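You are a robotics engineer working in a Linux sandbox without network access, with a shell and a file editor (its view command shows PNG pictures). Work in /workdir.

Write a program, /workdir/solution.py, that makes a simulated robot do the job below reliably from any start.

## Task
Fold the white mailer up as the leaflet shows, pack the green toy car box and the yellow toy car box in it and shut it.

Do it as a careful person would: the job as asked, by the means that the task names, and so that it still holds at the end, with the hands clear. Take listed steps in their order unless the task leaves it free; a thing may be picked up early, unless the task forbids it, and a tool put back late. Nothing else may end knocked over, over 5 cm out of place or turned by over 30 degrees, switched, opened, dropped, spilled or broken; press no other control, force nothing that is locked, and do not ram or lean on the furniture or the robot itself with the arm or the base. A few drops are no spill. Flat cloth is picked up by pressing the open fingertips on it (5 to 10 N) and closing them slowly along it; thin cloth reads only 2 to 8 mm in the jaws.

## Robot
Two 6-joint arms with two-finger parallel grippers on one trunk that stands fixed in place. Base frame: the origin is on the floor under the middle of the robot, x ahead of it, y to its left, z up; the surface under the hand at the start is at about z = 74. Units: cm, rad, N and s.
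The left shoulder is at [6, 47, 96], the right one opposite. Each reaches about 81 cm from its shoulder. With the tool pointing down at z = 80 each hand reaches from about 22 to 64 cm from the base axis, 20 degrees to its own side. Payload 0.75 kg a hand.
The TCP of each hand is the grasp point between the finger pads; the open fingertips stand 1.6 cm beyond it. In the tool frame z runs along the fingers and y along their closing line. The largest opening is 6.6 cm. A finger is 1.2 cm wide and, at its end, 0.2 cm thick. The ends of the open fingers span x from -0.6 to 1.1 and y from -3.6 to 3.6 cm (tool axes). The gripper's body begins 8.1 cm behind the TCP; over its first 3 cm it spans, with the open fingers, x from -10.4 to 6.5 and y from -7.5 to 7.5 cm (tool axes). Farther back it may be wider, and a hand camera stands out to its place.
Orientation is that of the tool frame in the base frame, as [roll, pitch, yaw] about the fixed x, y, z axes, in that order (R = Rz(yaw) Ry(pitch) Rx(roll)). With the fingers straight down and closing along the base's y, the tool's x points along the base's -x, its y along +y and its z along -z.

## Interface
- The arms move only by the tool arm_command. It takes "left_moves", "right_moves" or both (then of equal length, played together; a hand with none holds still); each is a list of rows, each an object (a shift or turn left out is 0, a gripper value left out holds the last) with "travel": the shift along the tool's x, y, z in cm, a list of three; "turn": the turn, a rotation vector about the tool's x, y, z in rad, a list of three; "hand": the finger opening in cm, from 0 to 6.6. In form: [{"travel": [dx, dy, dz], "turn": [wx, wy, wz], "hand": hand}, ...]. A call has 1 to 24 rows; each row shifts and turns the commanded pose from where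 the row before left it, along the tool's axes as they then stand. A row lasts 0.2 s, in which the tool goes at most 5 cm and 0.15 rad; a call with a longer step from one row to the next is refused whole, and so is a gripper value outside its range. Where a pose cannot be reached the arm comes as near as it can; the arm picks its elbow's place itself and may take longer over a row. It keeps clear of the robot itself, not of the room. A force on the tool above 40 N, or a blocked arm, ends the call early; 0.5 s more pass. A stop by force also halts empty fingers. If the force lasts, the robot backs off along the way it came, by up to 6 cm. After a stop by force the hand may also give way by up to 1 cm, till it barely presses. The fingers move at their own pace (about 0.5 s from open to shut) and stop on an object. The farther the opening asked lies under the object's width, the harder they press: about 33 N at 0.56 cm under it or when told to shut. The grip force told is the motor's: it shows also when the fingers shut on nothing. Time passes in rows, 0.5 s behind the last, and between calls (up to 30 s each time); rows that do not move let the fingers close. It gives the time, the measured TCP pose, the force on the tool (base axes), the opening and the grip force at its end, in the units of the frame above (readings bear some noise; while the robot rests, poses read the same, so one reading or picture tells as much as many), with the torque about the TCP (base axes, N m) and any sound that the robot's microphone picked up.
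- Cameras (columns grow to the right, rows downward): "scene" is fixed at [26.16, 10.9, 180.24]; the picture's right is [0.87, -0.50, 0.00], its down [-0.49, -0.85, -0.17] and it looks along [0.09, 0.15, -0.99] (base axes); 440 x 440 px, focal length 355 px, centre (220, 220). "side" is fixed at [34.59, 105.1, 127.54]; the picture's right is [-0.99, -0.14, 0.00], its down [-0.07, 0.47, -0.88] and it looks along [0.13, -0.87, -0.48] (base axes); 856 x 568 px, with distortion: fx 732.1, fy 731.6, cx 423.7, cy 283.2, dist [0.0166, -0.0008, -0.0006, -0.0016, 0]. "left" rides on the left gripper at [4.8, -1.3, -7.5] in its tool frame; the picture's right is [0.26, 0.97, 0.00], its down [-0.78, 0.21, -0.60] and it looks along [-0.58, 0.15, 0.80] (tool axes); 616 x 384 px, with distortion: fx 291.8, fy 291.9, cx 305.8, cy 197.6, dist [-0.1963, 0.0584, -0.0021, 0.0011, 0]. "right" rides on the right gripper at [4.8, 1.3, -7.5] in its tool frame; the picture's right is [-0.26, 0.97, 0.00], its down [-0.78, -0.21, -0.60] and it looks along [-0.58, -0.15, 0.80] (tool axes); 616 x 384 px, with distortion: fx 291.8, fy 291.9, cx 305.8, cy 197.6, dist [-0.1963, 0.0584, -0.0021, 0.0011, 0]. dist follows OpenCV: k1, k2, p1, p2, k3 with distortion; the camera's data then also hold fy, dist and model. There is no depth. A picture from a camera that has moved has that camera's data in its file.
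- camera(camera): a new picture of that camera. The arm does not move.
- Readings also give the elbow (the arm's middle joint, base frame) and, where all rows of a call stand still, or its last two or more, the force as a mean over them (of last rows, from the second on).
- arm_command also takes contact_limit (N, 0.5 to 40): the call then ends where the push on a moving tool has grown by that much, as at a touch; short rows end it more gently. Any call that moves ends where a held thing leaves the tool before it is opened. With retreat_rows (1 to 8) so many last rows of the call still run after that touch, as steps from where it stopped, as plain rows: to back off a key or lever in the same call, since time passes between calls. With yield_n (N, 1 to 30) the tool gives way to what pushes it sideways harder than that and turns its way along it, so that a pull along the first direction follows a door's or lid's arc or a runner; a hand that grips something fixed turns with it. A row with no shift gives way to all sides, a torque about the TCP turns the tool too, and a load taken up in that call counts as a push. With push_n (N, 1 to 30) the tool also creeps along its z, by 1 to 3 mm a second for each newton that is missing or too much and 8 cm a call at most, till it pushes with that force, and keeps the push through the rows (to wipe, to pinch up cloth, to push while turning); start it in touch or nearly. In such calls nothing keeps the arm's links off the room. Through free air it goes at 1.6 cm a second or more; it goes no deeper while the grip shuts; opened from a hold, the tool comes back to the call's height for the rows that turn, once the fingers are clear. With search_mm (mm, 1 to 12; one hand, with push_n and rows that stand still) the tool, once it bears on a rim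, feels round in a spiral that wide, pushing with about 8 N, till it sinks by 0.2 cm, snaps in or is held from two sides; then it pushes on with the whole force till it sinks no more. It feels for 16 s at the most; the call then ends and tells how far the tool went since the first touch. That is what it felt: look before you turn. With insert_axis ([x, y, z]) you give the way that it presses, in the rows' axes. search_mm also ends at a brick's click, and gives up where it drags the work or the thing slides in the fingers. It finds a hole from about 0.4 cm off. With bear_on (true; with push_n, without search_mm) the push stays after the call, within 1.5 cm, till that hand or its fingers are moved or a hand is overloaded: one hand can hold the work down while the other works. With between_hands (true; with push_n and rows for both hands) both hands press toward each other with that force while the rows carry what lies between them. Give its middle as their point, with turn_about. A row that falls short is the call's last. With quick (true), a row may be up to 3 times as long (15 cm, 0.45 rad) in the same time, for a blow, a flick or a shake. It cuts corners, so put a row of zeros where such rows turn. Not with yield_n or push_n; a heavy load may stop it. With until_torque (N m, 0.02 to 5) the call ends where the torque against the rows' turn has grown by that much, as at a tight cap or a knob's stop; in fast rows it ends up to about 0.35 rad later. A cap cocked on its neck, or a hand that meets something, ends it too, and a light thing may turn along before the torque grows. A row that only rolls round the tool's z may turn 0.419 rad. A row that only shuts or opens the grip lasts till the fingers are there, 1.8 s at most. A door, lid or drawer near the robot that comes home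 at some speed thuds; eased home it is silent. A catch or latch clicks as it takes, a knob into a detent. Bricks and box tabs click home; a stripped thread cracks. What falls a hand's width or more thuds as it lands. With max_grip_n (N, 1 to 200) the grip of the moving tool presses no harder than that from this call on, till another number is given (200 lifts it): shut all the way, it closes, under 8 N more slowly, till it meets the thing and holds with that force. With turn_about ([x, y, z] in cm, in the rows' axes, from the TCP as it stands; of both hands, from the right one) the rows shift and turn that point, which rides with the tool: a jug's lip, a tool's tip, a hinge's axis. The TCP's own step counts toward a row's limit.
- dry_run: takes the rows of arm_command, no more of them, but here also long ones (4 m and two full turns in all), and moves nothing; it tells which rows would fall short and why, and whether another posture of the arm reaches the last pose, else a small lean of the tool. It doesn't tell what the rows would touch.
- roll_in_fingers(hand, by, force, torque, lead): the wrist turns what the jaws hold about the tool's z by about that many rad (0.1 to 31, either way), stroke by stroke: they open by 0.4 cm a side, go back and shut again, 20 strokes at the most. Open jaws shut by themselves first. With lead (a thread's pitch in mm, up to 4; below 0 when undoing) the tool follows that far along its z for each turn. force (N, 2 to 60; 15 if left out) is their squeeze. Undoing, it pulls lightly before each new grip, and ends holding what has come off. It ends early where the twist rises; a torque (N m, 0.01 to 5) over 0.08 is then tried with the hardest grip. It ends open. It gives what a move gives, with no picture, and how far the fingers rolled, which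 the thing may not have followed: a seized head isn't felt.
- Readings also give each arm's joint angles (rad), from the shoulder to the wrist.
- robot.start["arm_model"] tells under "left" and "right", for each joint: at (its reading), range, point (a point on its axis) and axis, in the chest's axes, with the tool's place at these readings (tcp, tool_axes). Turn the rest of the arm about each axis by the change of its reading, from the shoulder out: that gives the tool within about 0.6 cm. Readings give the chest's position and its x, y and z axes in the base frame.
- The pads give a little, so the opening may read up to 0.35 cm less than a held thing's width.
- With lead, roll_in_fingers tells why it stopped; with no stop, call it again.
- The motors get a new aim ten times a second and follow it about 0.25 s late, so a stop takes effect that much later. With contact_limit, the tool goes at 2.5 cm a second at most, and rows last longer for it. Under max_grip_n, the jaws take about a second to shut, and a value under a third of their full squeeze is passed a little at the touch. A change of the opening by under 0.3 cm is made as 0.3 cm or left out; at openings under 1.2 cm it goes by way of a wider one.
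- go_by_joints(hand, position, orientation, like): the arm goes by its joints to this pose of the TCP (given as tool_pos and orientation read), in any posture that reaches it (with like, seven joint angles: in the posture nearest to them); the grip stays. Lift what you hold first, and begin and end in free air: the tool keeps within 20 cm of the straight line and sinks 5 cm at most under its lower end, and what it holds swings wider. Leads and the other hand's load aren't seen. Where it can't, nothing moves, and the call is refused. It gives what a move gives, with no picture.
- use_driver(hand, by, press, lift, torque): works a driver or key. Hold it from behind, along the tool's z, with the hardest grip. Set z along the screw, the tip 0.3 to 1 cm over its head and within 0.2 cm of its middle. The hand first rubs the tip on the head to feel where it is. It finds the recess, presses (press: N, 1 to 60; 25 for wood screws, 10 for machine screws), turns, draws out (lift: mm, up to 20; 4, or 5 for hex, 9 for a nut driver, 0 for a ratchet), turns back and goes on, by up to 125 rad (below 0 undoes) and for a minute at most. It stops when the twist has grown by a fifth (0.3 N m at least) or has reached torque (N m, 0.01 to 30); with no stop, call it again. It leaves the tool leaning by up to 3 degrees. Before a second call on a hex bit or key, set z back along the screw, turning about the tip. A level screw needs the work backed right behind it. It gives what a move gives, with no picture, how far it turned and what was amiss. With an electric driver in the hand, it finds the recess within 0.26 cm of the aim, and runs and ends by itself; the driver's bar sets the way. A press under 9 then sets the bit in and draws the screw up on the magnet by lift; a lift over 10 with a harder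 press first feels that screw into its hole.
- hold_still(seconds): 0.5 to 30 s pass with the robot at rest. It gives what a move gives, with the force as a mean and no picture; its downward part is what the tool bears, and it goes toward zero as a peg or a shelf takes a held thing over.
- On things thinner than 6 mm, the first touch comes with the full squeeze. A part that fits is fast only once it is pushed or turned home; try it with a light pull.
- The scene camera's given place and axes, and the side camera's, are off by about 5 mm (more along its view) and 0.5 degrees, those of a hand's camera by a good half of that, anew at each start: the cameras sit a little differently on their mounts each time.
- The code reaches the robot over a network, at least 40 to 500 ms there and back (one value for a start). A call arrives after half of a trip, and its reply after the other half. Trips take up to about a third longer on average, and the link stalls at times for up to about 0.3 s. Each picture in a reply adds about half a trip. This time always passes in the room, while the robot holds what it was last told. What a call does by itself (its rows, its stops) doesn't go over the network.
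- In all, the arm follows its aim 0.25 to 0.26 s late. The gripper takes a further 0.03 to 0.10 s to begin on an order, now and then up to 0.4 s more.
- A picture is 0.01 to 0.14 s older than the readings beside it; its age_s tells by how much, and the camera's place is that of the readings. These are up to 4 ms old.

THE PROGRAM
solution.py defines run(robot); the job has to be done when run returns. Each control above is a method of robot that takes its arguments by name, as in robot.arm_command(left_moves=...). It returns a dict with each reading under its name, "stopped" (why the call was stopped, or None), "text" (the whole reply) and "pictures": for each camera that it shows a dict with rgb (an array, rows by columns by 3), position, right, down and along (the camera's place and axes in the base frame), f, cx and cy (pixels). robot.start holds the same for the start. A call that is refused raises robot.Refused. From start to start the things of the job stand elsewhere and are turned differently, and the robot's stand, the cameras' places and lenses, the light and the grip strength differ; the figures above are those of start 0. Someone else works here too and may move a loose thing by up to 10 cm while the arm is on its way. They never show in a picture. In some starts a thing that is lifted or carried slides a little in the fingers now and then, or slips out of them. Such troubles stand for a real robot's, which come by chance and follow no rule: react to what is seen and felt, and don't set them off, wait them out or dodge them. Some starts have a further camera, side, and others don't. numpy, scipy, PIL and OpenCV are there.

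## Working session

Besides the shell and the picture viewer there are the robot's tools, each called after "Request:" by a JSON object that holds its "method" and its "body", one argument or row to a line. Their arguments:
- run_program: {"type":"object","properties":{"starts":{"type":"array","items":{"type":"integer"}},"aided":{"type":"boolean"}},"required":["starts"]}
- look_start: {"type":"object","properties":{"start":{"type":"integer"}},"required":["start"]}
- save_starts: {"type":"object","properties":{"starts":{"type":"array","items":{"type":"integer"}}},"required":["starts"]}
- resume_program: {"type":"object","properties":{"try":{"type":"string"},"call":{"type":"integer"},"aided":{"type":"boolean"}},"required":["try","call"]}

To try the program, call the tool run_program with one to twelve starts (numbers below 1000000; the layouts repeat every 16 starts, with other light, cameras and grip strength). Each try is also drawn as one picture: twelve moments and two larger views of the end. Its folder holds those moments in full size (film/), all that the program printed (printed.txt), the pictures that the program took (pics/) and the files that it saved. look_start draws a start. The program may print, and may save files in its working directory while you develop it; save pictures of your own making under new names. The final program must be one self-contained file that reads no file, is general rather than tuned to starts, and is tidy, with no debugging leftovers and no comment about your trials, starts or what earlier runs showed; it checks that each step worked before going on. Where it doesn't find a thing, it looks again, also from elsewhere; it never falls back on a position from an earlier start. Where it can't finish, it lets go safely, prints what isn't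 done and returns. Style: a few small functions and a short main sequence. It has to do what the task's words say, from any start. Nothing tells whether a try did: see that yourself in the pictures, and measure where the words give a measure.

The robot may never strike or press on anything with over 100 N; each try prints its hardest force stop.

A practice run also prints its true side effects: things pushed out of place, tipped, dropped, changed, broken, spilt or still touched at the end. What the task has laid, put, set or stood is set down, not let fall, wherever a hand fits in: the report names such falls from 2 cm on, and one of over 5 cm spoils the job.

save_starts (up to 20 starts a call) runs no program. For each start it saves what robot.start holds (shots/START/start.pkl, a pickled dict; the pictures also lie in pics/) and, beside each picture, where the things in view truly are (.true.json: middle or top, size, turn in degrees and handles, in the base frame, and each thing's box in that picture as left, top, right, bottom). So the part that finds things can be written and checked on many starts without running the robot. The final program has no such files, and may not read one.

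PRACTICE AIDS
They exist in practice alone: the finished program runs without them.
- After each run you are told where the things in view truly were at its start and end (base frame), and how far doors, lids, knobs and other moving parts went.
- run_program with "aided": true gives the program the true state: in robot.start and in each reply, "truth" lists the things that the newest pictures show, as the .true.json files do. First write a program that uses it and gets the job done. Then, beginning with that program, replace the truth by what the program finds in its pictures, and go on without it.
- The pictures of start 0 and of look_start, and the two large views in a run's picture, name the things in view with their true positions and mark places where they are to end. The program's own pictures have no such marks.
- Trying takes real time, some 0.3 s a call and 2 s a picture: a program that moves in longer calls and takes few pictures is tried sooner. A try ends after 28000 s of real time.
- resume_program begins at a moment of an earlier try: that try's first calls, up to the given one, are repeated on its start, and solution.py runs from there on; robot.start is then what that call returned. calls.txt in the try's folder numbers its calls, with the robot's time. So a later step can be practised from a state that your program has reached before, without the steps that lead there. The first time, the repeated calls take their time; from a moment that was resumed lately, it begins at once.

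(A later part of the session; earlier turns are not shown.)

```bash
cd /workdir; cat src/d_mailer.py src/e_fold.py
```

```text
WORK = np.array([37.2, 5.0, -90.0])                     # where both arms reach all of the mailer
SHUTTING = np.array([37.2, 2.0, -90.0])                 # nearer to the right arm, which shuts the lid
LOOSE = [name for name in NAMES[1:] if "top" not in name and "inner" not in name]


class Mailer:
    """Where the mailer lies and how far each of its flaps is folded, as last seen."""

    def __init__(self, rig):
        self.rig, self.place, self.folds = rig, WORK, {}

    @property
    def frame(self):
        return Frame(*self.place)

    @property
    def shape(self):
        return Shape(self.frame, self.folds)

    def locate(self):
        """Search the whole table for the flat blank, with the hands out of the way."""
        for u in (31, 36, 26):
            stand_clear(self.rig, u)
            view = self.rig.look()
            place = search(view, self.place, self.folds, np.arange(-270, 90, 4))
            self.place, _ = fit([view], [(0.1, 0.7)], place, self.folds, [], (6, 3, 2))
            score = view.score(self.shape)
            print('locate', self.place, len(score), score.mean())
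            if len(score) > 150 and score.mean() > 0.2:
                self.rig.scene_pose = view.R, view.eye
                return
        raise Failure("the mailer was not found")

    def inspect(self, scans):
        """Look at the mailer from above and, with the hands' cameras, from both sides."""
        rig = self.rig
        rig.travel({arm: Frame(*WORK, arm.side).pose([23, 0.5, 12], down(20), X, OPEN) for arm in rig.arms}, clear=9, exact=False)
        self.measure([rig.look(arm) for arm in (None, *rig.arms)], scans)

    def measure(self, views, scans):
        """Fit the place and the folds to views, the scene's first; `scans` gives the angles to try for some flaps."""
        slacks = [(0, 0)] + [(0.4, 0.15)] * (len(views) - 1)
        evidence = lambda folds: sum(view.score(Shape(self.frame, folds)).sum() for view in views)
        free = [name for name in LOOSE if name in self.folds or name in scans]
        self.place, _ = fit(views[:1], slacks[:1], self.place, self.folds, [], (7, 4, 2))
        for name, angles in scans.items():
            self.folds = max(({**self.folds, name: angle} for angle in angles), key=evidence)
        self.place, self.folds = fit(views, slacks, self.place, self.folds, free, (4, 3, 2))
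        return views[0].score(self.shape)


def stand_clear(rig, u=31, cameras=(Y, -Y)):
    """Both hands go to the sides, high up, with the least turn of the wrist."""
    def aside(arm):
        poses = [Frame(*WORK, arm.side).pose([u, 6, 24], down(18, -90), camera, OPEN) for camera in cameras]
        return min(poses, key=lambda pose: np.abs(arm.joints_for(pose, POSTURE) - arm.aimed).max())

    rig.swing({arm: aside(arm) for arm in rig.arms})


# ---------------------------------------------------------------- calibration

SURVEY = [  # fingertips, fingers and camera of the poses from which a hand sees the flat blank
    ([11, -3, 13], down(8), -Y),
    ([13, 3, 13], down(20), X),
    ([20, 0, 13], down(68, -10), Z),
    ([10, 6, 14], down(42), -X),
    ([10, 7, 12], down(18, -40), Y),
    ([12, 8, 9], down(50, -8), Y),
    ([11, -3, 7], down(48, 5), -Y),
    ([13, -6, 10], down(22, -95), X - 0.5 * Y),
]


def sight_blank(view, place):
    """Find the pose of a hand's camera from the flat blank; False if the blank is not made out."""
    shape = Shape(Frame(*place), {})
    _, _, pixel, normal, wood = view.edges(shape)
    shifts = np.mgrid[-56:57:4, -56:57:4].reshape(2, -1).T
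    pale = np.where(view.hidden > 0, np.nan, view.pale)
    probe = lambda k: view.sample(pale, shifts[:, None] + (pixel + k * normal)[wood])
    right, below = shifts[sum(np.nansum(np.clip(probe(-k) - probe(k), -0.2, 0.2), 1) for k in (4, 9, 15)).argmax()]
    view.R = view.R @ spin(np.array([below, -right, 0]) / view.focal[0] / 1.1)
    fit([view], [(8, 4)], place, {}, [], (18, 12, 8, 5, 3, 2), place_slack=0)
    score = view.score(shape)
    return (score > 0).sum() > 70 and score.mean() > 0.12


def adjust(rig, sightings):
    """Fit the errors of the joint readings, of the cameras' mounts and of the scene camera to the sightings."""
    pivot = np.array([37, 10, TABLE])
    slack = np.r_[np.tile(np.r_[np.radians([3.0] * 6 + [0.35] * 3), [0.3] * 3], 2), np.radians(0.6), 1.2, 1.2, 0.05]

    def errors(z):
        x, rows = z * slack, []
        for arm, own in zip(rig.arms, x[:24].reshape(2, 12)):
            arm.offset, arm.mount = own[:6], own[6:]
        twist = spin(x[24] * Z)
        for arm, q, seen_axes, seen_place in sightings:
            (axes, place), tip = arm.lens(q), arm.true_pose(q).tip
            swing = twist @ seen_axes @ axes.T
            rows += [(pivot + twist @ (seen_place - pivot) + x[25:] + swing @ (tip - place) - tip) / 0.1, rotvec(swing) / 0.005]
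        errors.rows = np.reshape(rows, (-1, 6))
        return np.r_[np.arcsinh(np.ravel(rows) / 2) * 2, z]

    z = least_squares(errors, np.zeros(len(slack))).x
    errors(z)
    print('adjust', np.degrees(rig.left.offset), np.degrees(rig.right.offset), rig.left.mount[3:], rig.right.mount[3:], (z * slack)[24:] * [57.3, 1, 1, 1], errors.rows.std(0) * [.1, .1, .1, .29, .29, .29])
    x = z * slack
    moved = lambda R, p: (spin(x[24] * Z) @ R, pivot + spin(x[24] * Z) @ (p - pivot) + x[25:])
    rig.scene_pose = moved(*rig.scene_pose)
    sightings[:] = [(arm, q, *moved(R, p)) for arm, q, R, p in sightings]


def calibrate(rig, mailer, poses, sightings):
    """Look at the blank with both hands from these poses; sightings count only if it has stayed in place."""
    for _ in range(3):
        place, new = mailer.place, []
        frame = Frame(WORK[0], np.clip(place[1], 5, 10), WORK[2])
        for pose in poses:
            rig.swing({arm: frame.seen_by(arm).pose(*pose, OPEN) for arm in rig.arms})
            views = {arm: rig.look(arm) for arm in rig.arms}
            new += [(arm, arm.q, view.R, view.eye) for arm, view in views.items() if sight_blank(view, place)]
        mailer.locate()
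        if np.abs(mailer.place - place).max() < 0.4 and all(sum(row[0] is arm for row in new) > 1 for arm in rig.arms):
            sightings += new
            adjust(rig, sightings)
            return mailer.locate()
    raise Failure("the hands' cameras did not make out the mailer")


# ---------------------------------------------------------------- bringing the blank to the middle

def drag_blank(rig, place, push=18.0):
    """Slide the blank toward the working place with shut fingers pressed on it: one hand fetches it, two turn it."""
    if abs(place[1] - WORK[1]) > 6 or place[0] > 39:
        spots, goal = {rig.left if place[1] > WORK[1] - 4 else rig.right: 0}, [36, WORK[1], place[2]]
    else:
        spots, goal = dict.fromkeys(rig.arms, 12.5), WORK
    ways = {}
    for arm, u in spots.items():
        work = Frame(*WORK, arm.side)
        tips = np.array([Frame(*stage, arm.side)([u, 0, CARD]) for stage in np.linspace(place, goal, 8)])
        R = aim(work.axes @ down(25), -work.axes[:, 1])
        ways[arm] = [Pose(tip, R, 0.0, push * (0.38 * unit(step) - Z)) for tip, step in zip(tips, np.gradient(tips, axis=0))]
    rig.travel({arm: Pose(way[0].tip + 1.5 * Z, way[0].R, 0.0) for arm, way in ways.items()}, clear=8)
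    rig.move({arm: way[0]._replace(force=-push * Z) for arm, way in ways.items()}, speed=2)
    rig.move(ways, speed=6)
    rig.insist({arm: way[-1] for arm, way in ways.items()}, along=(1, 1, 0))
    rig.move({arm: [Pose(arm.now.tip + rise * Z, arm.now.R) for rise in (0, 6)] for arm in ways})


# ---------------------------------------------------------------- folding



class Crease(namedtuple("Crease", "at out up length")):
    """A fold line through `at`; its flap lies along `out` and folds toward `up`."""

    def along(self, angle):
        return np.cos(np.radians(angle)) * self.out + np.sin(np.radians(angle)) * self.up

    def point(self, angle, radius, behind=0.0):
        return self.at + radius * self.along(angle) - behind * self.along(angle + 90)

    def resistance(self, angle, radius):
        """The push that holds the flap at an angle."""
        bend = np.radians(min(angle, 17 + (angle - 17) / 3))
        return 1.5 * self.length * bend / radius * self.along(angle + 90)


def steps(start, end, step=10):
    return np.linspace(start, end, int(np.ceil(abs(end - start) / step)) + 1)[1:]


def ramp(x, xs, ys):
    return float(np.interp(x, xs, ys))


class Holder:
    """Shut fingers that pin the card to the table and push back against the other hand."""

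    def __init__(self, rig, arm, frame, u, v, lean=35, toward=0, push=22.0, camera=-Y, clear=5):
        self.rig, self.arm = rig, arm
        at = lambda w, force=None: frame.seen_by(arm).pose([u, v, w], down(lean, toward), camera, force=force)
        self.pose = at(CARD + 0.05, -push * Z)
        rig.travel({arm: at(1.2)}, clear)
        rig.move({arm: self.pose}, speed=2)

    def against(self, arm, path, speed):
        back = lambda pose: self.pose.force - (0 if pose.force is None else 0.7 * pose.force * [1, 1, 0])
        self.rig.move({arm: path, self.arm: [self.pose._replace(force=back(pose)) for pose in path]}, speed=speed)

    def leave(self, rise=2.0):
        self.rig.move({self.arm: self.pose._replace(force=-3 * Z)})
        tip, R = self.arm.now[:2]
        self.rig.move({self.arm: [Pose(tip + 0.3 * Z - (rise - 2) * R[:, 2], R), Pose(tip + rise * Z - 12 * unit(R[:, 2] * [1, 1, 0]), R)]})


def catch_edge(rig, arm, holder, side, at, crease, width, preload=8.0):
    """Set one open finger on the table and draw it against a flap's free edge; gives the crease as felt."""
    foot = crease.at * [1, 1, 0] + width * crease.out
    felt = lambda: side.local(arm.now.tip) - side.local(at(foot).tip)
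    rig.travel({arm: at(foot + 0.9 * crease.out + 3 * Z)}, clear=8)
    rig.move({arm: at(foot + 0.9 * crease.out + 0.8 * Z)}, speed=5)
    rig.move({arm: at(foot + 0.9 * crease.out, -4 * Z)}, speed=2)
    floor = felt()[2] * Z
    print('floor', felt())
    holder.against(arm, [at(foot + floor + (1 - t) * 0.9 * crease.out, -t * preload * crease.out - 2.5 * Z)
                         for t in np.linspace(0.2, 1, 5)], speed=3)
    print('edge', felt())
    return crease._replace(at=crease.at + floor + (felt() @ crease.out) * crease.out)


def flick(rig, arm, holder, at, crease, width, preload=8.0):
    """Carry the caught edge up by friction and let it go, so that the flap stands off the table."""
    path = [at(crease.point(a, width - 0.1, 0.1), -preload * crease.along(a)) for a in (12, 30, 48, 62)]
    holder.against(arm, path, speed=12)
    holder.against(arm, [at(crease.point(62, width + 0.5)), at(crease.point(35, width + 1.5))], speed=8)


def push_path(at, crease, width, start, end, reach=1.5):
    """The finger gets in behind a flap that stands off the table and pushes it on."""
    path = []
    for angle in steps(start, end):
        radius = width - ramp(angle, [0, 50], [0.1, reach])
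        force = crease.resistance(angle, radius) - ramp(angle, [10, 50], [4, 0]) * crease.along(angle)
        path.append(at(crease.point(angle, radius, 0.14), force, angle))
    return path


def fold_front_wall(rig, frame, angle=162):
    arm, width = rig.right, 6.01
    side = frame.seen_by(arm)
    holder = Holder(rig, rig.left, frame, -0.5, 4, 42)
    at = lambda point, force=None, a=0: side.pose(point, down(ramp(a, [30, 120], [9, 24]), -90), X, OPEN, -Y, force)
    wall = catch_edge(rig, arm, holder, side, at, Crease(np.array([4, -5.4, 0.14]), -Y, Z, 17), width)
    flick(rig, arm, holder, at, wall, width)
    rig.move({arm: [at(wall.point(15, width + 1.2)), at(wall.point(3, width + 0.9))]}, speed=6)
    path = push_path(at, wall, width, 0, angle)
    holder.against(arm, [at(wall.point(3, width), 3 * Y)] + path, speed=6)
    rig.insist({arm: path[-1]})
    holder.against(arm, push_path(at, wall, width, angle, 110) + [at(wall.point(80, r), a=100) for r in (4.5, 9)], speed=8)
    holder.leave()


def fold_back_wall(rig, frame, angle=158):
    """Raise the back wall by its ear, which is flicked up and taken between the jaws."""
    arm = rig.right
    side = frame.seen_by(arm)
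    holder = Holder(rig, rig.left, frame, 1, 8.4, 40)
    at = lambda point, force=None: side.pose(point, down(15), -Y, OPEN, X, force)
    ear = catch_edge(rig, arm, holder, side, at, Crease(np.array([8.49, 8.4, 0.14]), X, Z, 5.6), 4.91, 9)
    flick(rig, arm, holder, at, ear, 4.91, 9)
    wall = Crease(np.array([ear.at[0], 5.4, ear.at[2]]), Y, Z, 17)

    def handle(a, grip=0.0, shift=0 * X, force=None):
        bend, slant = (ramp(a, [0, 45, 90, 120, 150], ys) for ys in ([50, 36, 4, -27, -49], [0, 22, 33, 21, -3]))
        flap, held = (Crease(wall.point(b, 4.2), X, wall.along(b + 90), 5.6) for b in (a, min(a, 150)))
        upright = wall.along(min(a, 150))
        fingers = -np.cos(np.radians(slant)) * held.along(bend) - np.sin(np.radians(slant)) * upright
        return side.pose(flap.point(bend, 1.7, 0.14) + shift, fingers, -upright, grip, held.along(bend - 90), force)

    def turned(start, end, press):
        force = lambda a: wall.resistance(a, 4.2) - ramp(a, [50, 90, 120, 153], press) * wall.along(a)
        return [handle(a, force=force(a)) for a in steps(start, end)]

    rig.move({arm: [handle(0, 4, 4.6 * X + Z - 0.8 * Y), handle(0, 4, 4.4 * X - 1.1 * Z - 0.8 * Y)]}, speed=8)
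    holder.against(arm, [handle(0, 4, 1.8 * X - 1.1 * Z - 0.6 * Y), handle(0, 4), handle(0, 1.3)], speed=4)
    rig.grip(arm, 0, max_grip_n=25)
    holder.leave()
    holder = Holder(rig, rig.left, frame, 2, -2.3, 42, push=25, camera=Y)
    holder.against(arm, turned(0, 85, [2, 2, 2, 2]) + [handle(a) for a in steps(85, 45)], speed=6)
    holder.leave()
    holder = Holder(rig, rig.left, frame, 14.2, -1, 42, push=25)
    path = turned(45, angle, [3, 12, 9, 2])
    holder.against(arm, path, speed=6)
    rig.insist({arm: path[-1]})
    rig.show(arm)
    holder.against(arm, [handle(a) for a in steps(angle, 88)], speed=6)
    rig.grip(arm, 2.5, max_grip_n=200)
    rig.move({arm: [handle(88, 2.5, 6 * X + 2 * Z)]})
    holder.leave()


def fold_ear(rig, arm, holder, frame, end, angle=163):
    """Sweep the front (end = -1) or back (1) ear in with shut fingers, low enough to pass under the lid's wing."""
    side = frame.seen_by(arm)
    ear = Crease(np.array([8.49, 5.6 * end, 1.3]), X, -end * Y, 5.6)
    camera = Y if end > 0 else 0.5 * Z - Y
    at = lambda point, a=0, force=None: side.pose(point, down(50, ramp(a, [60, 140], [0, -12 * end])), camera, force=force)

    def swept(a):
        behind = 0.27 + 0.5 * abs(np.cos(np.radians(a)))
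        return at(ear.point(a, 3.3, behind), a, ear.resistance(a, 3.3))

    path = [swept(a) for a in steps(-15, angle, 15)]
    rig.travel({arm: at([11.5, 12.5 * end, 1.3] + 5 * X + 3 * Z)}, clear=8)
    holder.against(arm, [at([11, 12.5 * end, 1.3])] + path, speed=8)
    rig.insist({arm: path[-1]})
    rig.show(arm)
    holder.against(arm, path[-2:-7:-1] + [at([18, 2 * end, 4])], speed=8)


def stand_wall(rig, arm, holder, frame, end):
    """Push the front (end = -1) or back (1) wall upright from outside."""
    side = frame.seen_by(arm)
    at = lambda u, v, w=2.6, force=None: side.pose([u, v * end, w], down(52, 25 * end), Y if end > 0 else -Y, force=force)
    rig.travel({arm: at(17, 9.5, 6)}, clear=8, posture=POSTURE if end > 0 else FLIPPED)
    holder.against(arm, [at(12, 9.5), at(6.5, 8.8), at(6.5, 6.0, force=-4 * end * Y)], speed=8)
    rig.show(arm)
    holder.against(arm, [at(6.5, 9), at(17, 9.5, 6)], speed=12)


def hold_inside(rig, arm, frame):
    return Holder(rig, arm, frame, 1.5, -1.3, 22, camera=Y + 0.5 * X, clear=9)


def side_points(outer, inner, reach, behind=0.14):
    """A point on the inner wall, `reach` from its hinge, with the outer wall and the roll at these angles."""
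    wall = Crease(np.array([8.83, 0, 0.14]), X, Z, 11)
    top = wall.point(outer, 6.12) + 0.66 * wall.along(outer + inner / 2)
    return wall._replace(at=top).point(outer + inner, reach, behind)


def fold_side(rig, arm, holder, frame):
    side = frame.seen_by(arm)
    at = lambda point, force=None, a=0: side.pose(point, down(ramp(a, [30, 120], [12, 24])), -Y, OPEN, X, force)
    flap = catch_edge(rig, arm, holder, side, at, Crease(np.array([15.61, -0.5, 0.14]), X, Z, 10), 5.7)
    flick(rig, arm, holder, at, flap, 5.7)
    rig.move({arm: [at(flap.point(15, 6.9)), at(flap.point(3, 6.6))]}, speed=6)
    shift = flap.at - [15.61, 0, 0.14]
    path = push_path(at, flap, 5.7, 0, 50)
    path += [at(side_points(a, b, 4.2) + shift, flap.resistance(a + b, 6), a + b) for a, b in ((5, 65), (15, 80), (25, 90), (35, 100))]
    holder.against(arm, [at(flap.point(3, 5.7), -3 * X)] + path, speed=6)
    holder.against(arm, [path[-2], path[-3], at([18.5, -0.5, 8], a=120), at([20, -0.5, 13], a=120)], speed=8)
    roll_side(rig, arm, holder, frame)


def roll_side(rig, arm, holder, frame):
    """One fingertip rolls the inner wall over while the other backs the outer wall; then both pinch it home."""
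    side = frame.seen_by(arm)

    def jaws(point, lean, grip, force=None, finger=-X):
        v, forward = ramp(lean, [5, 16], [-0.6, -2.4]), ramp(lean, [5, 16, 30], [16, 13, 10])
        return side.pose(np.array(point) + v * Y, turn(Y, lean) @ turn(X, forward) @ -Z, -Y, grip, finger, force)

    def astride(outer, inner, reach, height):
        a = side_points(outer, inner, reach)
        b = Crease(np.array([8.83, 0, 0.14]), X, Z, 11).point(outer, height, 0.14)
        return jaws(a, np.degrees(np.arctan2(a[2] - b[2], b[0] - a[0])), np.linalg.norm(a - b), -Z)

    rig.move({arm: [jaws([24, 0, 11], 30, 0), jaws([23.5, 0, 1.5], 35, 0)]})
    path = [jaws([20, 0, 2.3], 35, 0)]
    path += [jaws(side_points(a, b, s), 35, grip, -X) for a, b, s, grip in
             ((10, 45, 4, 0), (20, 60, 3.7, 1), (30, 75, 3.5, 3), (45, 85, 3.5, 5), (60, 90, 3.5, 6), (68, 95, 3.5, 5.4))]
    holder.against(arm, path, speed=5)
    holder.against(arm, [astride(*row) for row in ((75, 100, 3.5, 4.3), (88, 110, 3.6, 3.3), (89, 125, 3.9, 2.6))], speed=3)
    rig.show(arm, '125')
    holder.leave(9.5)
    rig.show(arm, 'left')
    rig.move({arm: [astride(89, 138, 4.2, 2)] + [jaws([9, 0, w], lean, 4, -2 * Z, X) for w, lean in ((1.6, 12), (1.1, 2))]}, speed=2)
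    rig.show(arm, 'low')
    rig.move({arm: [jaws([9, 0, 1.15], lean, grip, None, X) for lean, grip in ((-1, 3.4), (-4, 2.8), (-2, 2.2), (0, 1.7), (2, 1.3))]}, speed=2)
    rig.show(arm, '1.3')
    rig.move({arm: jaws([8.5, 0, 1.2], 4, 0)})
    rig.grip(arm, 0)
    rig.show(arm, 'hard')
    rig.grip(arm, 0, max_grip_n=8)
    rig.show(arm, 'shut')
    wall = side.local(arm.now.tip)[0]
    rig.move({arm: [jaws([wall, 0, w], lean, 0, -f * Z)._replace(grip=None) for w, lean, f in ((1.1, 4, 12), (0.8, 1, 18), (0.5, -3, 18))]}, speed=1)
    rig.show(arm, 'drag')
    rig.move({arm: jaws([wall, 0, 0.7], 2, 0, -2 * Z)._replace(grip=None)}, speed=2)
    wall = side.local(arm.now.tip)[0]
    rig.grip(arm, 2.8, max_grip_n=200)
    over = lambda w, grip=0.35, force=None: jaws([wall - 0.15, -1.3, w], 2, grip, force, 0 * X)
    rig.move({arm: [over(3.5, 2.8), over(7.8, 2.8), over(7.3)]}, speed=8)
    rig.settle({arm: over(7.3)})
    rig.show(arm, 'open')
    for k in range(2):
        rig.move({arm: [over(6.5), over(6.35, force=-20 * Z)]}, speed=2)
        rig.show(arm, 'press')
        rig.move({arm: [over(6.4, force=-2 * Z), over(7.3)]}, speed=2)
    rig.move({arm: jaws([wall + 9, -2, 10], 2, 0)}, speed=8)
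    rig.show(arm, 'end')
```

```bash
cd /workdir; cat src/f_pack.py src/g_lid.py src/h_main.py
```

```text
# ---------------------------------------------------------------- the toy car boxes

CAR_GRIP, CAR_HOLD = 8.0, 0.6                           # squeeze, and the fingertips' height over its bottom
PACKING_LEAN = 18                                       # keeps the hand clear of the upright lid


class Grasp(namedtuple("Grasp", "x y heading lean")):
    """Jaws across a toy car box: the hand's camera is toward `heading`, and the hand leans away from it."""

    def pose(self, height, grip=None):
        return Frame(self.x, self.y, self.heading).pose(height * Z, down(self.lean, 180), X, grip)

    def twist(self, arm):
        """The heading from 0 to 360 degrees, counted from where the wrist's range ends."""
        x, y = np.array(self[:2]) - (arm.mirror @ SHOULDER)[:2]
        return (self.heading - np.degrees(np.arctan2(y, x))) % 360

    def twisted(self, arm, twist):
        return self._replace(heading=self.heading + twist - self.twist(arm))


def choose_grasp(arm, place):
    """A way to take a toy car box that the arm reaches: if it can be, the one in which it is packed."""
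    for lean in (PACKING_LEAN, -18, 34, -34):
        for grasp in sorted((Grasp(*place[:2], place[2] + a, lean) for a in (0, 180)), key=lambda g: -arm.side * g.twist(arm)):
            poses = [grasp.pose(height) for height in (CAR_HOLD, 3.5, 9)]
            joints = [arm.joints_for(pose, POSTURE) for pose in poses]
            if all(within_reach(q, 0.12) and q[2] > 0.5 and q[4] > 0.2 for q in joints) and all(map(clear_of_platform, poses)):
                return grasp
    raise Failure(f"the {arm.name} arm cannot reach the toy car box")


def spot_car(rig, colour):
    """Look for a toy car box from above, then with the hands' cameras from several places."""
    for u in (None, 31, 14, 22):
        if u:
            rig.travel({arm: Pose(arm.home + 10 * Z, arm.goal.R) for arm in rig.arms})
            stand_clear(rig, u, [Y])
        for arm in (None, *rig.arms):
            place = find_car(rig.look(arm), colour)
            if place is not None:
                return place
    raise Failure(f"the {colour} toy car box was not found")


def holds_car(arm):
    return abs(arm.width - CAR[1] + 0.1) < 0.45


def pick_car(rig, arm, colour):
    """Take a toy car box, looking at it again just before the fingers go down; gives the grasp."""
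    place = None
    for _ in range(7):
        grasp = choose_grasp(arm, spot_car(rig, colour) if place is None else place)
        rig.travel({arm: grasp.pose(3.5, OPEN)}, clear=9 if place is None else 3.5)
        place = find_car(rig.look(arm), colour)
        print('car', grasp, place)
        if place is None:
            continue
        askew = (place[2] - grasp.heading + 90) % 180 - 90
        if np.linalg.norm(place[:2] - grasp[:2]) > 0.8 or abs(askew) > 5:
            continue
        grasp = Grasp(*place[:2], grasp.heading + askew, grasp.lean)
        rig.move({arm: [grasp.pose(2.5), grasp.pose(CAR_HOLD)]}, speed=5)
        rig.settle({arm: grasp.pose(CAR_HOLD)}, 0.2)
        rig.grip(arm, 0, max_grip_n=CAR_GRIP)
        if holds_car(arm):
            return grasp
        let_go_of_car(rig, arm)
    raise Failure(f"the {colour} toy car box could not be picked up")


def let_go_of_car(rig, arm, opening=OPEN):
    rig.grip(arm, opening, max_grip_n=200)
    rig.move({arm: Pose(arm.goal.tip + 3 * Z, arm.goal.R)}, speed=6)


def carry_car(rig, arm, start, end):
    """Carry a toy car box level and low, making a wide turn in free room beside the mailer. False if it slips out."""
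    first, last = start.twist(arm), end.twist(arm)
    via = Grasp(38.5, WORK[1] - 29 * arm.side, 0, start.lean)
    stages = [start, via.twisted(arm, first), via.twisted(arm, last), end] if abs(last - first) > 50 else [start, end]
    way = [Grasp(*row[:2], 0, start.lean).twisted(arm, row[2]).pose(2.5) for a, b in zip(stages, stages[1:])
           for row in np.linspace([*a[:2], a.twist(arm)], [*b[:2], b.twist(arm)], 4)[1:]]
    rig.move({arm: start.pose(2.5)}, speed=5, resume=0)
    if holds_car(arm):
        rig.move({arm: way}, speed=10, resume=0)
    return holds_car(arm)


def set_down(rig, arm, grasp, floor, opening=OPEN):
    rig.move({arm: grasp.pose(floor + CAR_HOLD + 1)}, speed=5, resume=0)
    rig.move({arm: grasp.pose(floor + CAR_HOLD - 0.1)._replace(force=-Z)}, speed=2, resume=0)
    let_go_of_car(rig, arm, opening)


def put_aside(rig, arm, grasp):
    """Lay the held toy car box where it is out of the way and easy to take again. False if it slips out."""
    aside = Grasp(51, WORK[1] - 30 * arm.side, 180 * (grasp.lean < 0) - 10 * arm.side, grasp.lean)
    if not carry_car(rig, arm, grasp, aside):
        let_go_of_car(rig, arm)
        return False
    set_down(rig, arm, aside, 0)
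    rig.move({arm: aside.pose(16)})
    return True


def park_car(rig, arm, colour):
    if not any(put_aside(rig, arm, pick_car(rig, arm, colour)) for _ in range(4)):
        raise Failure(f"the {colour} toy car box could not be moved aside")


def pack_car(rig, arm, colour, frame):
    """Lay a toy car box in the mailer on that arm's side, allowing for where it sits in the fingers."""
    at = lambda u, v: Grasp(*frame.seen_by(arm)([u, v, 0])[:2], frame.place[2] + 90, PACKING_LEAN)
    over = [at(u, v).pose(8.5) for u, v in ((15, -1), (6, -0.3), (2.55, 0.3))]
    for _ in range(5):
        grasp = pick_car(rig, arm, colour)
        if grasp.lean != PACKING_LEAN:
            put_aside(rig, arm, grasp)
        elif not carry_car(rig, arm, grasp, at(18, -2)):
            let_go_of_car(rig, arm)
        else:
            rig.move({arm: over}, speed=10, resume=0)
            rig.settle({arm: over[-1]})
            seen = find_car(rig.look(arm), colour, arm.now.tip[2] - TABLE - CAR_HOLD) if holds_car(arm) else None
            ahead = np.inf if seen is None else (np.r_[seen[:2], 0] - arm.now.tip) @ frame.axes[:, 1]
            print('ahead', ahead)
            if abs(ahead) < 1.5:
                set_down(rig, arm, at(2.55, 0.45 - ahead), CARD, 4.7)
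                return rig.move({arm: [at(2.55, 0).pose(9, 3), at(17, -2).pose(12)]}, speed=10)
            rig.move({arm: over[1::-1] + [at(24, -2).pose(8.5)]}, speed=10, resume=0)
            set_down(rig, arm, at(24, -2), 0)
    raise Failure(f"the {colour} toy car box could not be packed")


# ---------------------------------------------------------------- shutting

LID = Crease(np.array([0, 5.4, 6.24]), Z, -Y, 15.4)


def on_lid(arm, frame, u=1.5, w=15.2, grip=None, force=None):
    return frame.seen_by(arm).pose([u, 5.4, w], down(42), -X, grip, None, force)


def take_lid(rig, arm, frame):
    """Take the upright lid from above, across its tuck flap."""
    rig.travel({arm: on_lid(arm, frame, 13, 19, OPEN)}, clear=17)
    rig.move({arm: [on_lid(arm, frame, 6, 18), on_lid(arm, frame, grip=4), on_lid(arm, frame, grip=1.5)]}, speed=6)
    rig.grip(arm, 0)


def leave_lid(rig, arm, frame):
    rig.move({arm: on_lid(arm, frame)}, speed=4)
    rig.grip(arm, 3.5)
    rig.move({arm: [on_lid(arm, frame, 6, 18), on_lid(arm, frame, 16, 19)]})


def fold_wing(rig, arm, other, frame, goal, angle=160):
    side = frame.seen_by(arm)
    wing = Crease(np.array([7.7, 5.4, 11.8]), X, -Y, 9.5)
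    at = lambda point, a, force=None: side.pose(point, down(70, ramp(a, [0, 150], [20, -22])), Z, force=force)
    swept = lambda a: at(wing.point(a, 4.2, 0.35), a, wing.resistance(a, 4.2))
    rig.travel({arm: at([19, 10, 13], 0)}, clear=12)
    take_lid(rig, other, frame)
    rig.move({other: on_lid(other, frame, force=-8 * Z)})
    rig.show(other)
    path = [swept(a) for a in steps(-25, angle, 15)]
    rig.move({arm: [at(wing.point(-30, 5), 0)] + path}, speed=6)
    rig.insist({arm: path[-1]})
    rig.show(arm); rig.show(other)
    rig.move({arm: path[-2:-8:-1] + [at([16, 0, 12], 80)]}, speed=8)
    leave_lid(rig, other, goal)


def tuck_crease(lid):
    return Crease(LID.point(lid, 10.4), LID.along(lid), LID.along(lid + 90), 14.5)


class Backstop(Holder):
    """A fingertip behind the back wall, so that the mailer cannot slide away."""

    def __init__(self, rig, arm, frame):
        self.rig, self.arm, self.side = rig, arm, frame.seen_by(arm)
        self.pose = self.at(0, 6.0)._replace(force=np.zeros(3))
        rig.travel({arm: self.at(13, 10)}, clear=8)
        rig.move({arm: [self.at(3, 8), self.at(0, 6.5)]}, speed=8)
        rig.settle({arm: self.pose})

    def at(self, u, v):
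        return self.side.pose([u, v, 4.6], down(55, 30), Z - 0.3 * Y)

    def leave(self):
        self.rig.move({self.arm: [self.at(2, 8.5), self.at(15, 11)]})


def crease_tuck(rig, arm, stop, frame, angle=104):
    """Take the tuck flap by its side and bend it forward."""
    side = frame.seen_by(arm)

    def at(t, u=5.6, grip=None, force=None):
        flap = tuck_crease(t / 8)
        return side.pose(flap.point(t, 3.0) + u * X, -np.sin(1.25) * X - np.cos(1.25) * flap.along(t), flap.along(t), grip, None, force)

    rig.travel({arm: at(0, 12, 4)}, clear=17)
    rig.move({arm: [at(0), at(0, grip=1.5)]}, speed=6)
    rig.grip(arm, 0)
    stop.against(arm, [at(t, force=t / 80 * Y - 2 * Z) for t in steps(0, angle)], speed=6)
    rig.show(arm)
    stop.against(arm, [at(t) for t in steps(angle, 58)], speed=6)
    rig.grip(arm, 2.5)
    rig.move({arm: at(58, 13)})


def shut_lid(rig, arm, stop, frame):
    """One fingertip folds the tuck flap on while the other backs the lid; together they carry it behind the front wall."""
    side = frame.seen_by(arm)

    def jaws(point, tilt, grip, force=None, finger=-Y):
        return side.pose(point + 0.5 * X, turn(X, tilt) @ down(ramp(point[2], [9, 13.5, 18], [5, 28, 45])), X, grip, finger, force)

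    def pushing(lid, tuck, grip, tilt):
        flap = tuck_crease(lid)
        return jaws(flap.point(tuck, 4, 0.35), tilt, grip, flap.resistance(tuck, 4))

    def astride(lid, tuck, reach=3.6):
        a, b = tuck_crease(lid).point(tuck, reach, 0.2), LID.point(lid, 6.6, 0.2)
        tilt = np.degrees(np.arctan2(b[2] - a[2], b[1] - a[1]))
        return jaws(a, tilt, np.linalg.norm(a - b), 2.5 * LID.along(lid + tuck + 90) + 2 * LID.along(lid + 90))

    over = tuck_crease(3).point(52, 4, 1.5)
    rig.travel({arm: jaws(over + 12 * X, 0, OPEN)}, clear=17)
    rig.move({arm: jaws(over, 0, OPEN)})
    path = [pushing(*row) for row in ((4, 54, OPEN, 0), (14, 68, OPEN, 0), (17, 85, OPEN, -3), (18, 98, 5.8, -6))]
    stop.against(arm, path + [astride(lid, 110, ramp(lid, [22, 56], [3.9, 3.4])) for lid in steps(14, 56)], speed=8)
    rig.show(arm, '')
    stop.against(arm, [astride(64, 108, 3.2), astride(70, 104, 2.8)], speed=3)
    rig.show(arm, '')
    press = lambda lid, tilt, force: jaws(LID.point(lid, 6.6, 0.2), tilt, 5.2, force * LID.along(lid + 90), Y)
    stop.against(arm, [press(71, 25, 2)._replace(grip=4.8), press(73, 10, 2), press(80, -5, 3), press(90, -14, 4)], speed=3)
    rig.show(arm, '')
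    rig.move({arm: press(90, -14, 12)})
    rig.show(arm, '')
    rig.move({arm: [press(90, -14, 2), press(60, -10, 0)]}, speed=4)
    stop.leave()
    rig.move({arm: jaws(np.array([17, -5, 12]), 0, OPEN)})


# ---------------------------------------------------------------- the job

def clear_the_middle(rig):
    for colour in ("green", "yellow"):
        y = spot_car(rig, colour)[1] - WORK[1]
        if abs(y) < 27:
            park_car(rig, rig.left if y > 0 else rig.right, colour)


def centre_blank(rig, mailer):
    for _ in range(7):
        mailer.locate()
        if (np.abs(mailer.place - WORK) < [0.7, 1.5, 2.5]).all():
            return
        drag_blank(rig, mailer.place)
    raise Failure("the mailer could not be brought within reach of both arms")


def prepare(rig, mailer):
    sightings = []
    mailer.locate()
    calibrate(rig, mailer, SURVEY[1:4], sightings)
    clear_the_middle(rig)
    centre_blank(rig, mailer)
    calibrate(rig, mailer, SURVEY, sightings)


def sweep(name, low, high, step=6):
    return {name: np.arange(low, high + 1, step)}


WALLS = {**sweep("back wall", 57, 99, 3), **sweep("front wall", 55, 103, 6)}


def stages(rig, m):
    L, R = rig.arms

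    def front():
        fold_front_wall(rig, m.frame)
        m.folds.update({"front wall": 82, "left front ear": -15, "right front ear": -15})
        m.inspect({**sweep("front wall", 0, 108), **sweep("left front ear", -48, 24, 12), **sweep("right front ear", -48, 24, 12)})

    def back():
        fold_back_wall(rig, m.frame)
        m.folds.update({"back wall": 82})
        m.inspect({**sweep("back wall", 0, 102, 3), **sweep("front wall", 55, 103)})

    def ears(arm, other):
        holder = hold_inside(rig, other, m.frame)
        for end in (-1, 1):
            fold_ear(rig, arm, holder, m.frame, end)
        holder.leave()
        m.folds.update({f"{arm.name} {end} ear": 93 for end in ("front", "back")})
        m.inspect({**WALLS, **sweep(f"{arm.name} front ear", -30, 110, 10), **sweep(f"{arm.name} back ear", -30, 110, 10)})

    def walls():
        holder = hold_inside(rig, R, m.frame)
        for end in (-1, 1):
            stand_wall(rig, L, holder, m.frame, end)
        holder.leave()
        m.inspect(WALLS)

    def side(arm, other):
        clicks = rig.clicks
        fold_side(rig, arm, hold_inside(rig, other, m.frame), m.frame)
        say('clicks', rig.clicks - clicks)
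        m.folds.update({f"{arm.name} {part}": 90 for part in ("outer wall", "wall top", "inner wall")})
        m.inspect(WALLS)

    def pack(arm, colour):
        pack_car(rig, arm, colour, m.frame)
        m.inspect({})

    def recentre():
        if (np.abs(m.place - WORK) > [1.3, 1.5, 3]).any():
            take_lid(rig, R, m.frame)
            leave_lid(rig, R, Frame(*WORK))
            m.place = WORK
            m.inspect({})

    def wing(arm, other):
        goal = WORK if arm is L else SHUTTING
        fold_wing(rig, arm, other, m.frame, Frame(*goal))
        m.place = goal
        m.folds[f"{arm.name} wing"] = 90
        m.inspect({**sweep("lid", -12, 12, 3), **sweep(f"{arm.name} wing", 0, 120, 8)})

    def shut():
        stop = Backstop(rig, L, m.frame)
        crease_tuck(rig, R, stop, m.frame)
        shut_lid(rig, R, stop, m.frame)
        m.folds.update({"lid": 90, "tuck": 90})
        m.inspect({**sweep("lid", 0, 96), **sweep("tuck", 30, 110, 10)})

    return dict(prepare=lambda: prepare(rig, m), front=front, back=back, rears=lambda: ears(R, L), lears=lambda: ears(L, R), walls=walls,
                lside=lambda: side(L, R), rside=lambda: side(R, L), recentre=recentre, green=lambda: pack(L, "green"), yellow=lambda: pack(R, "yellow"),
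                lwing=lambda: wing(L, R), rwing=lambda: wing(R, L), shut=shut)
```

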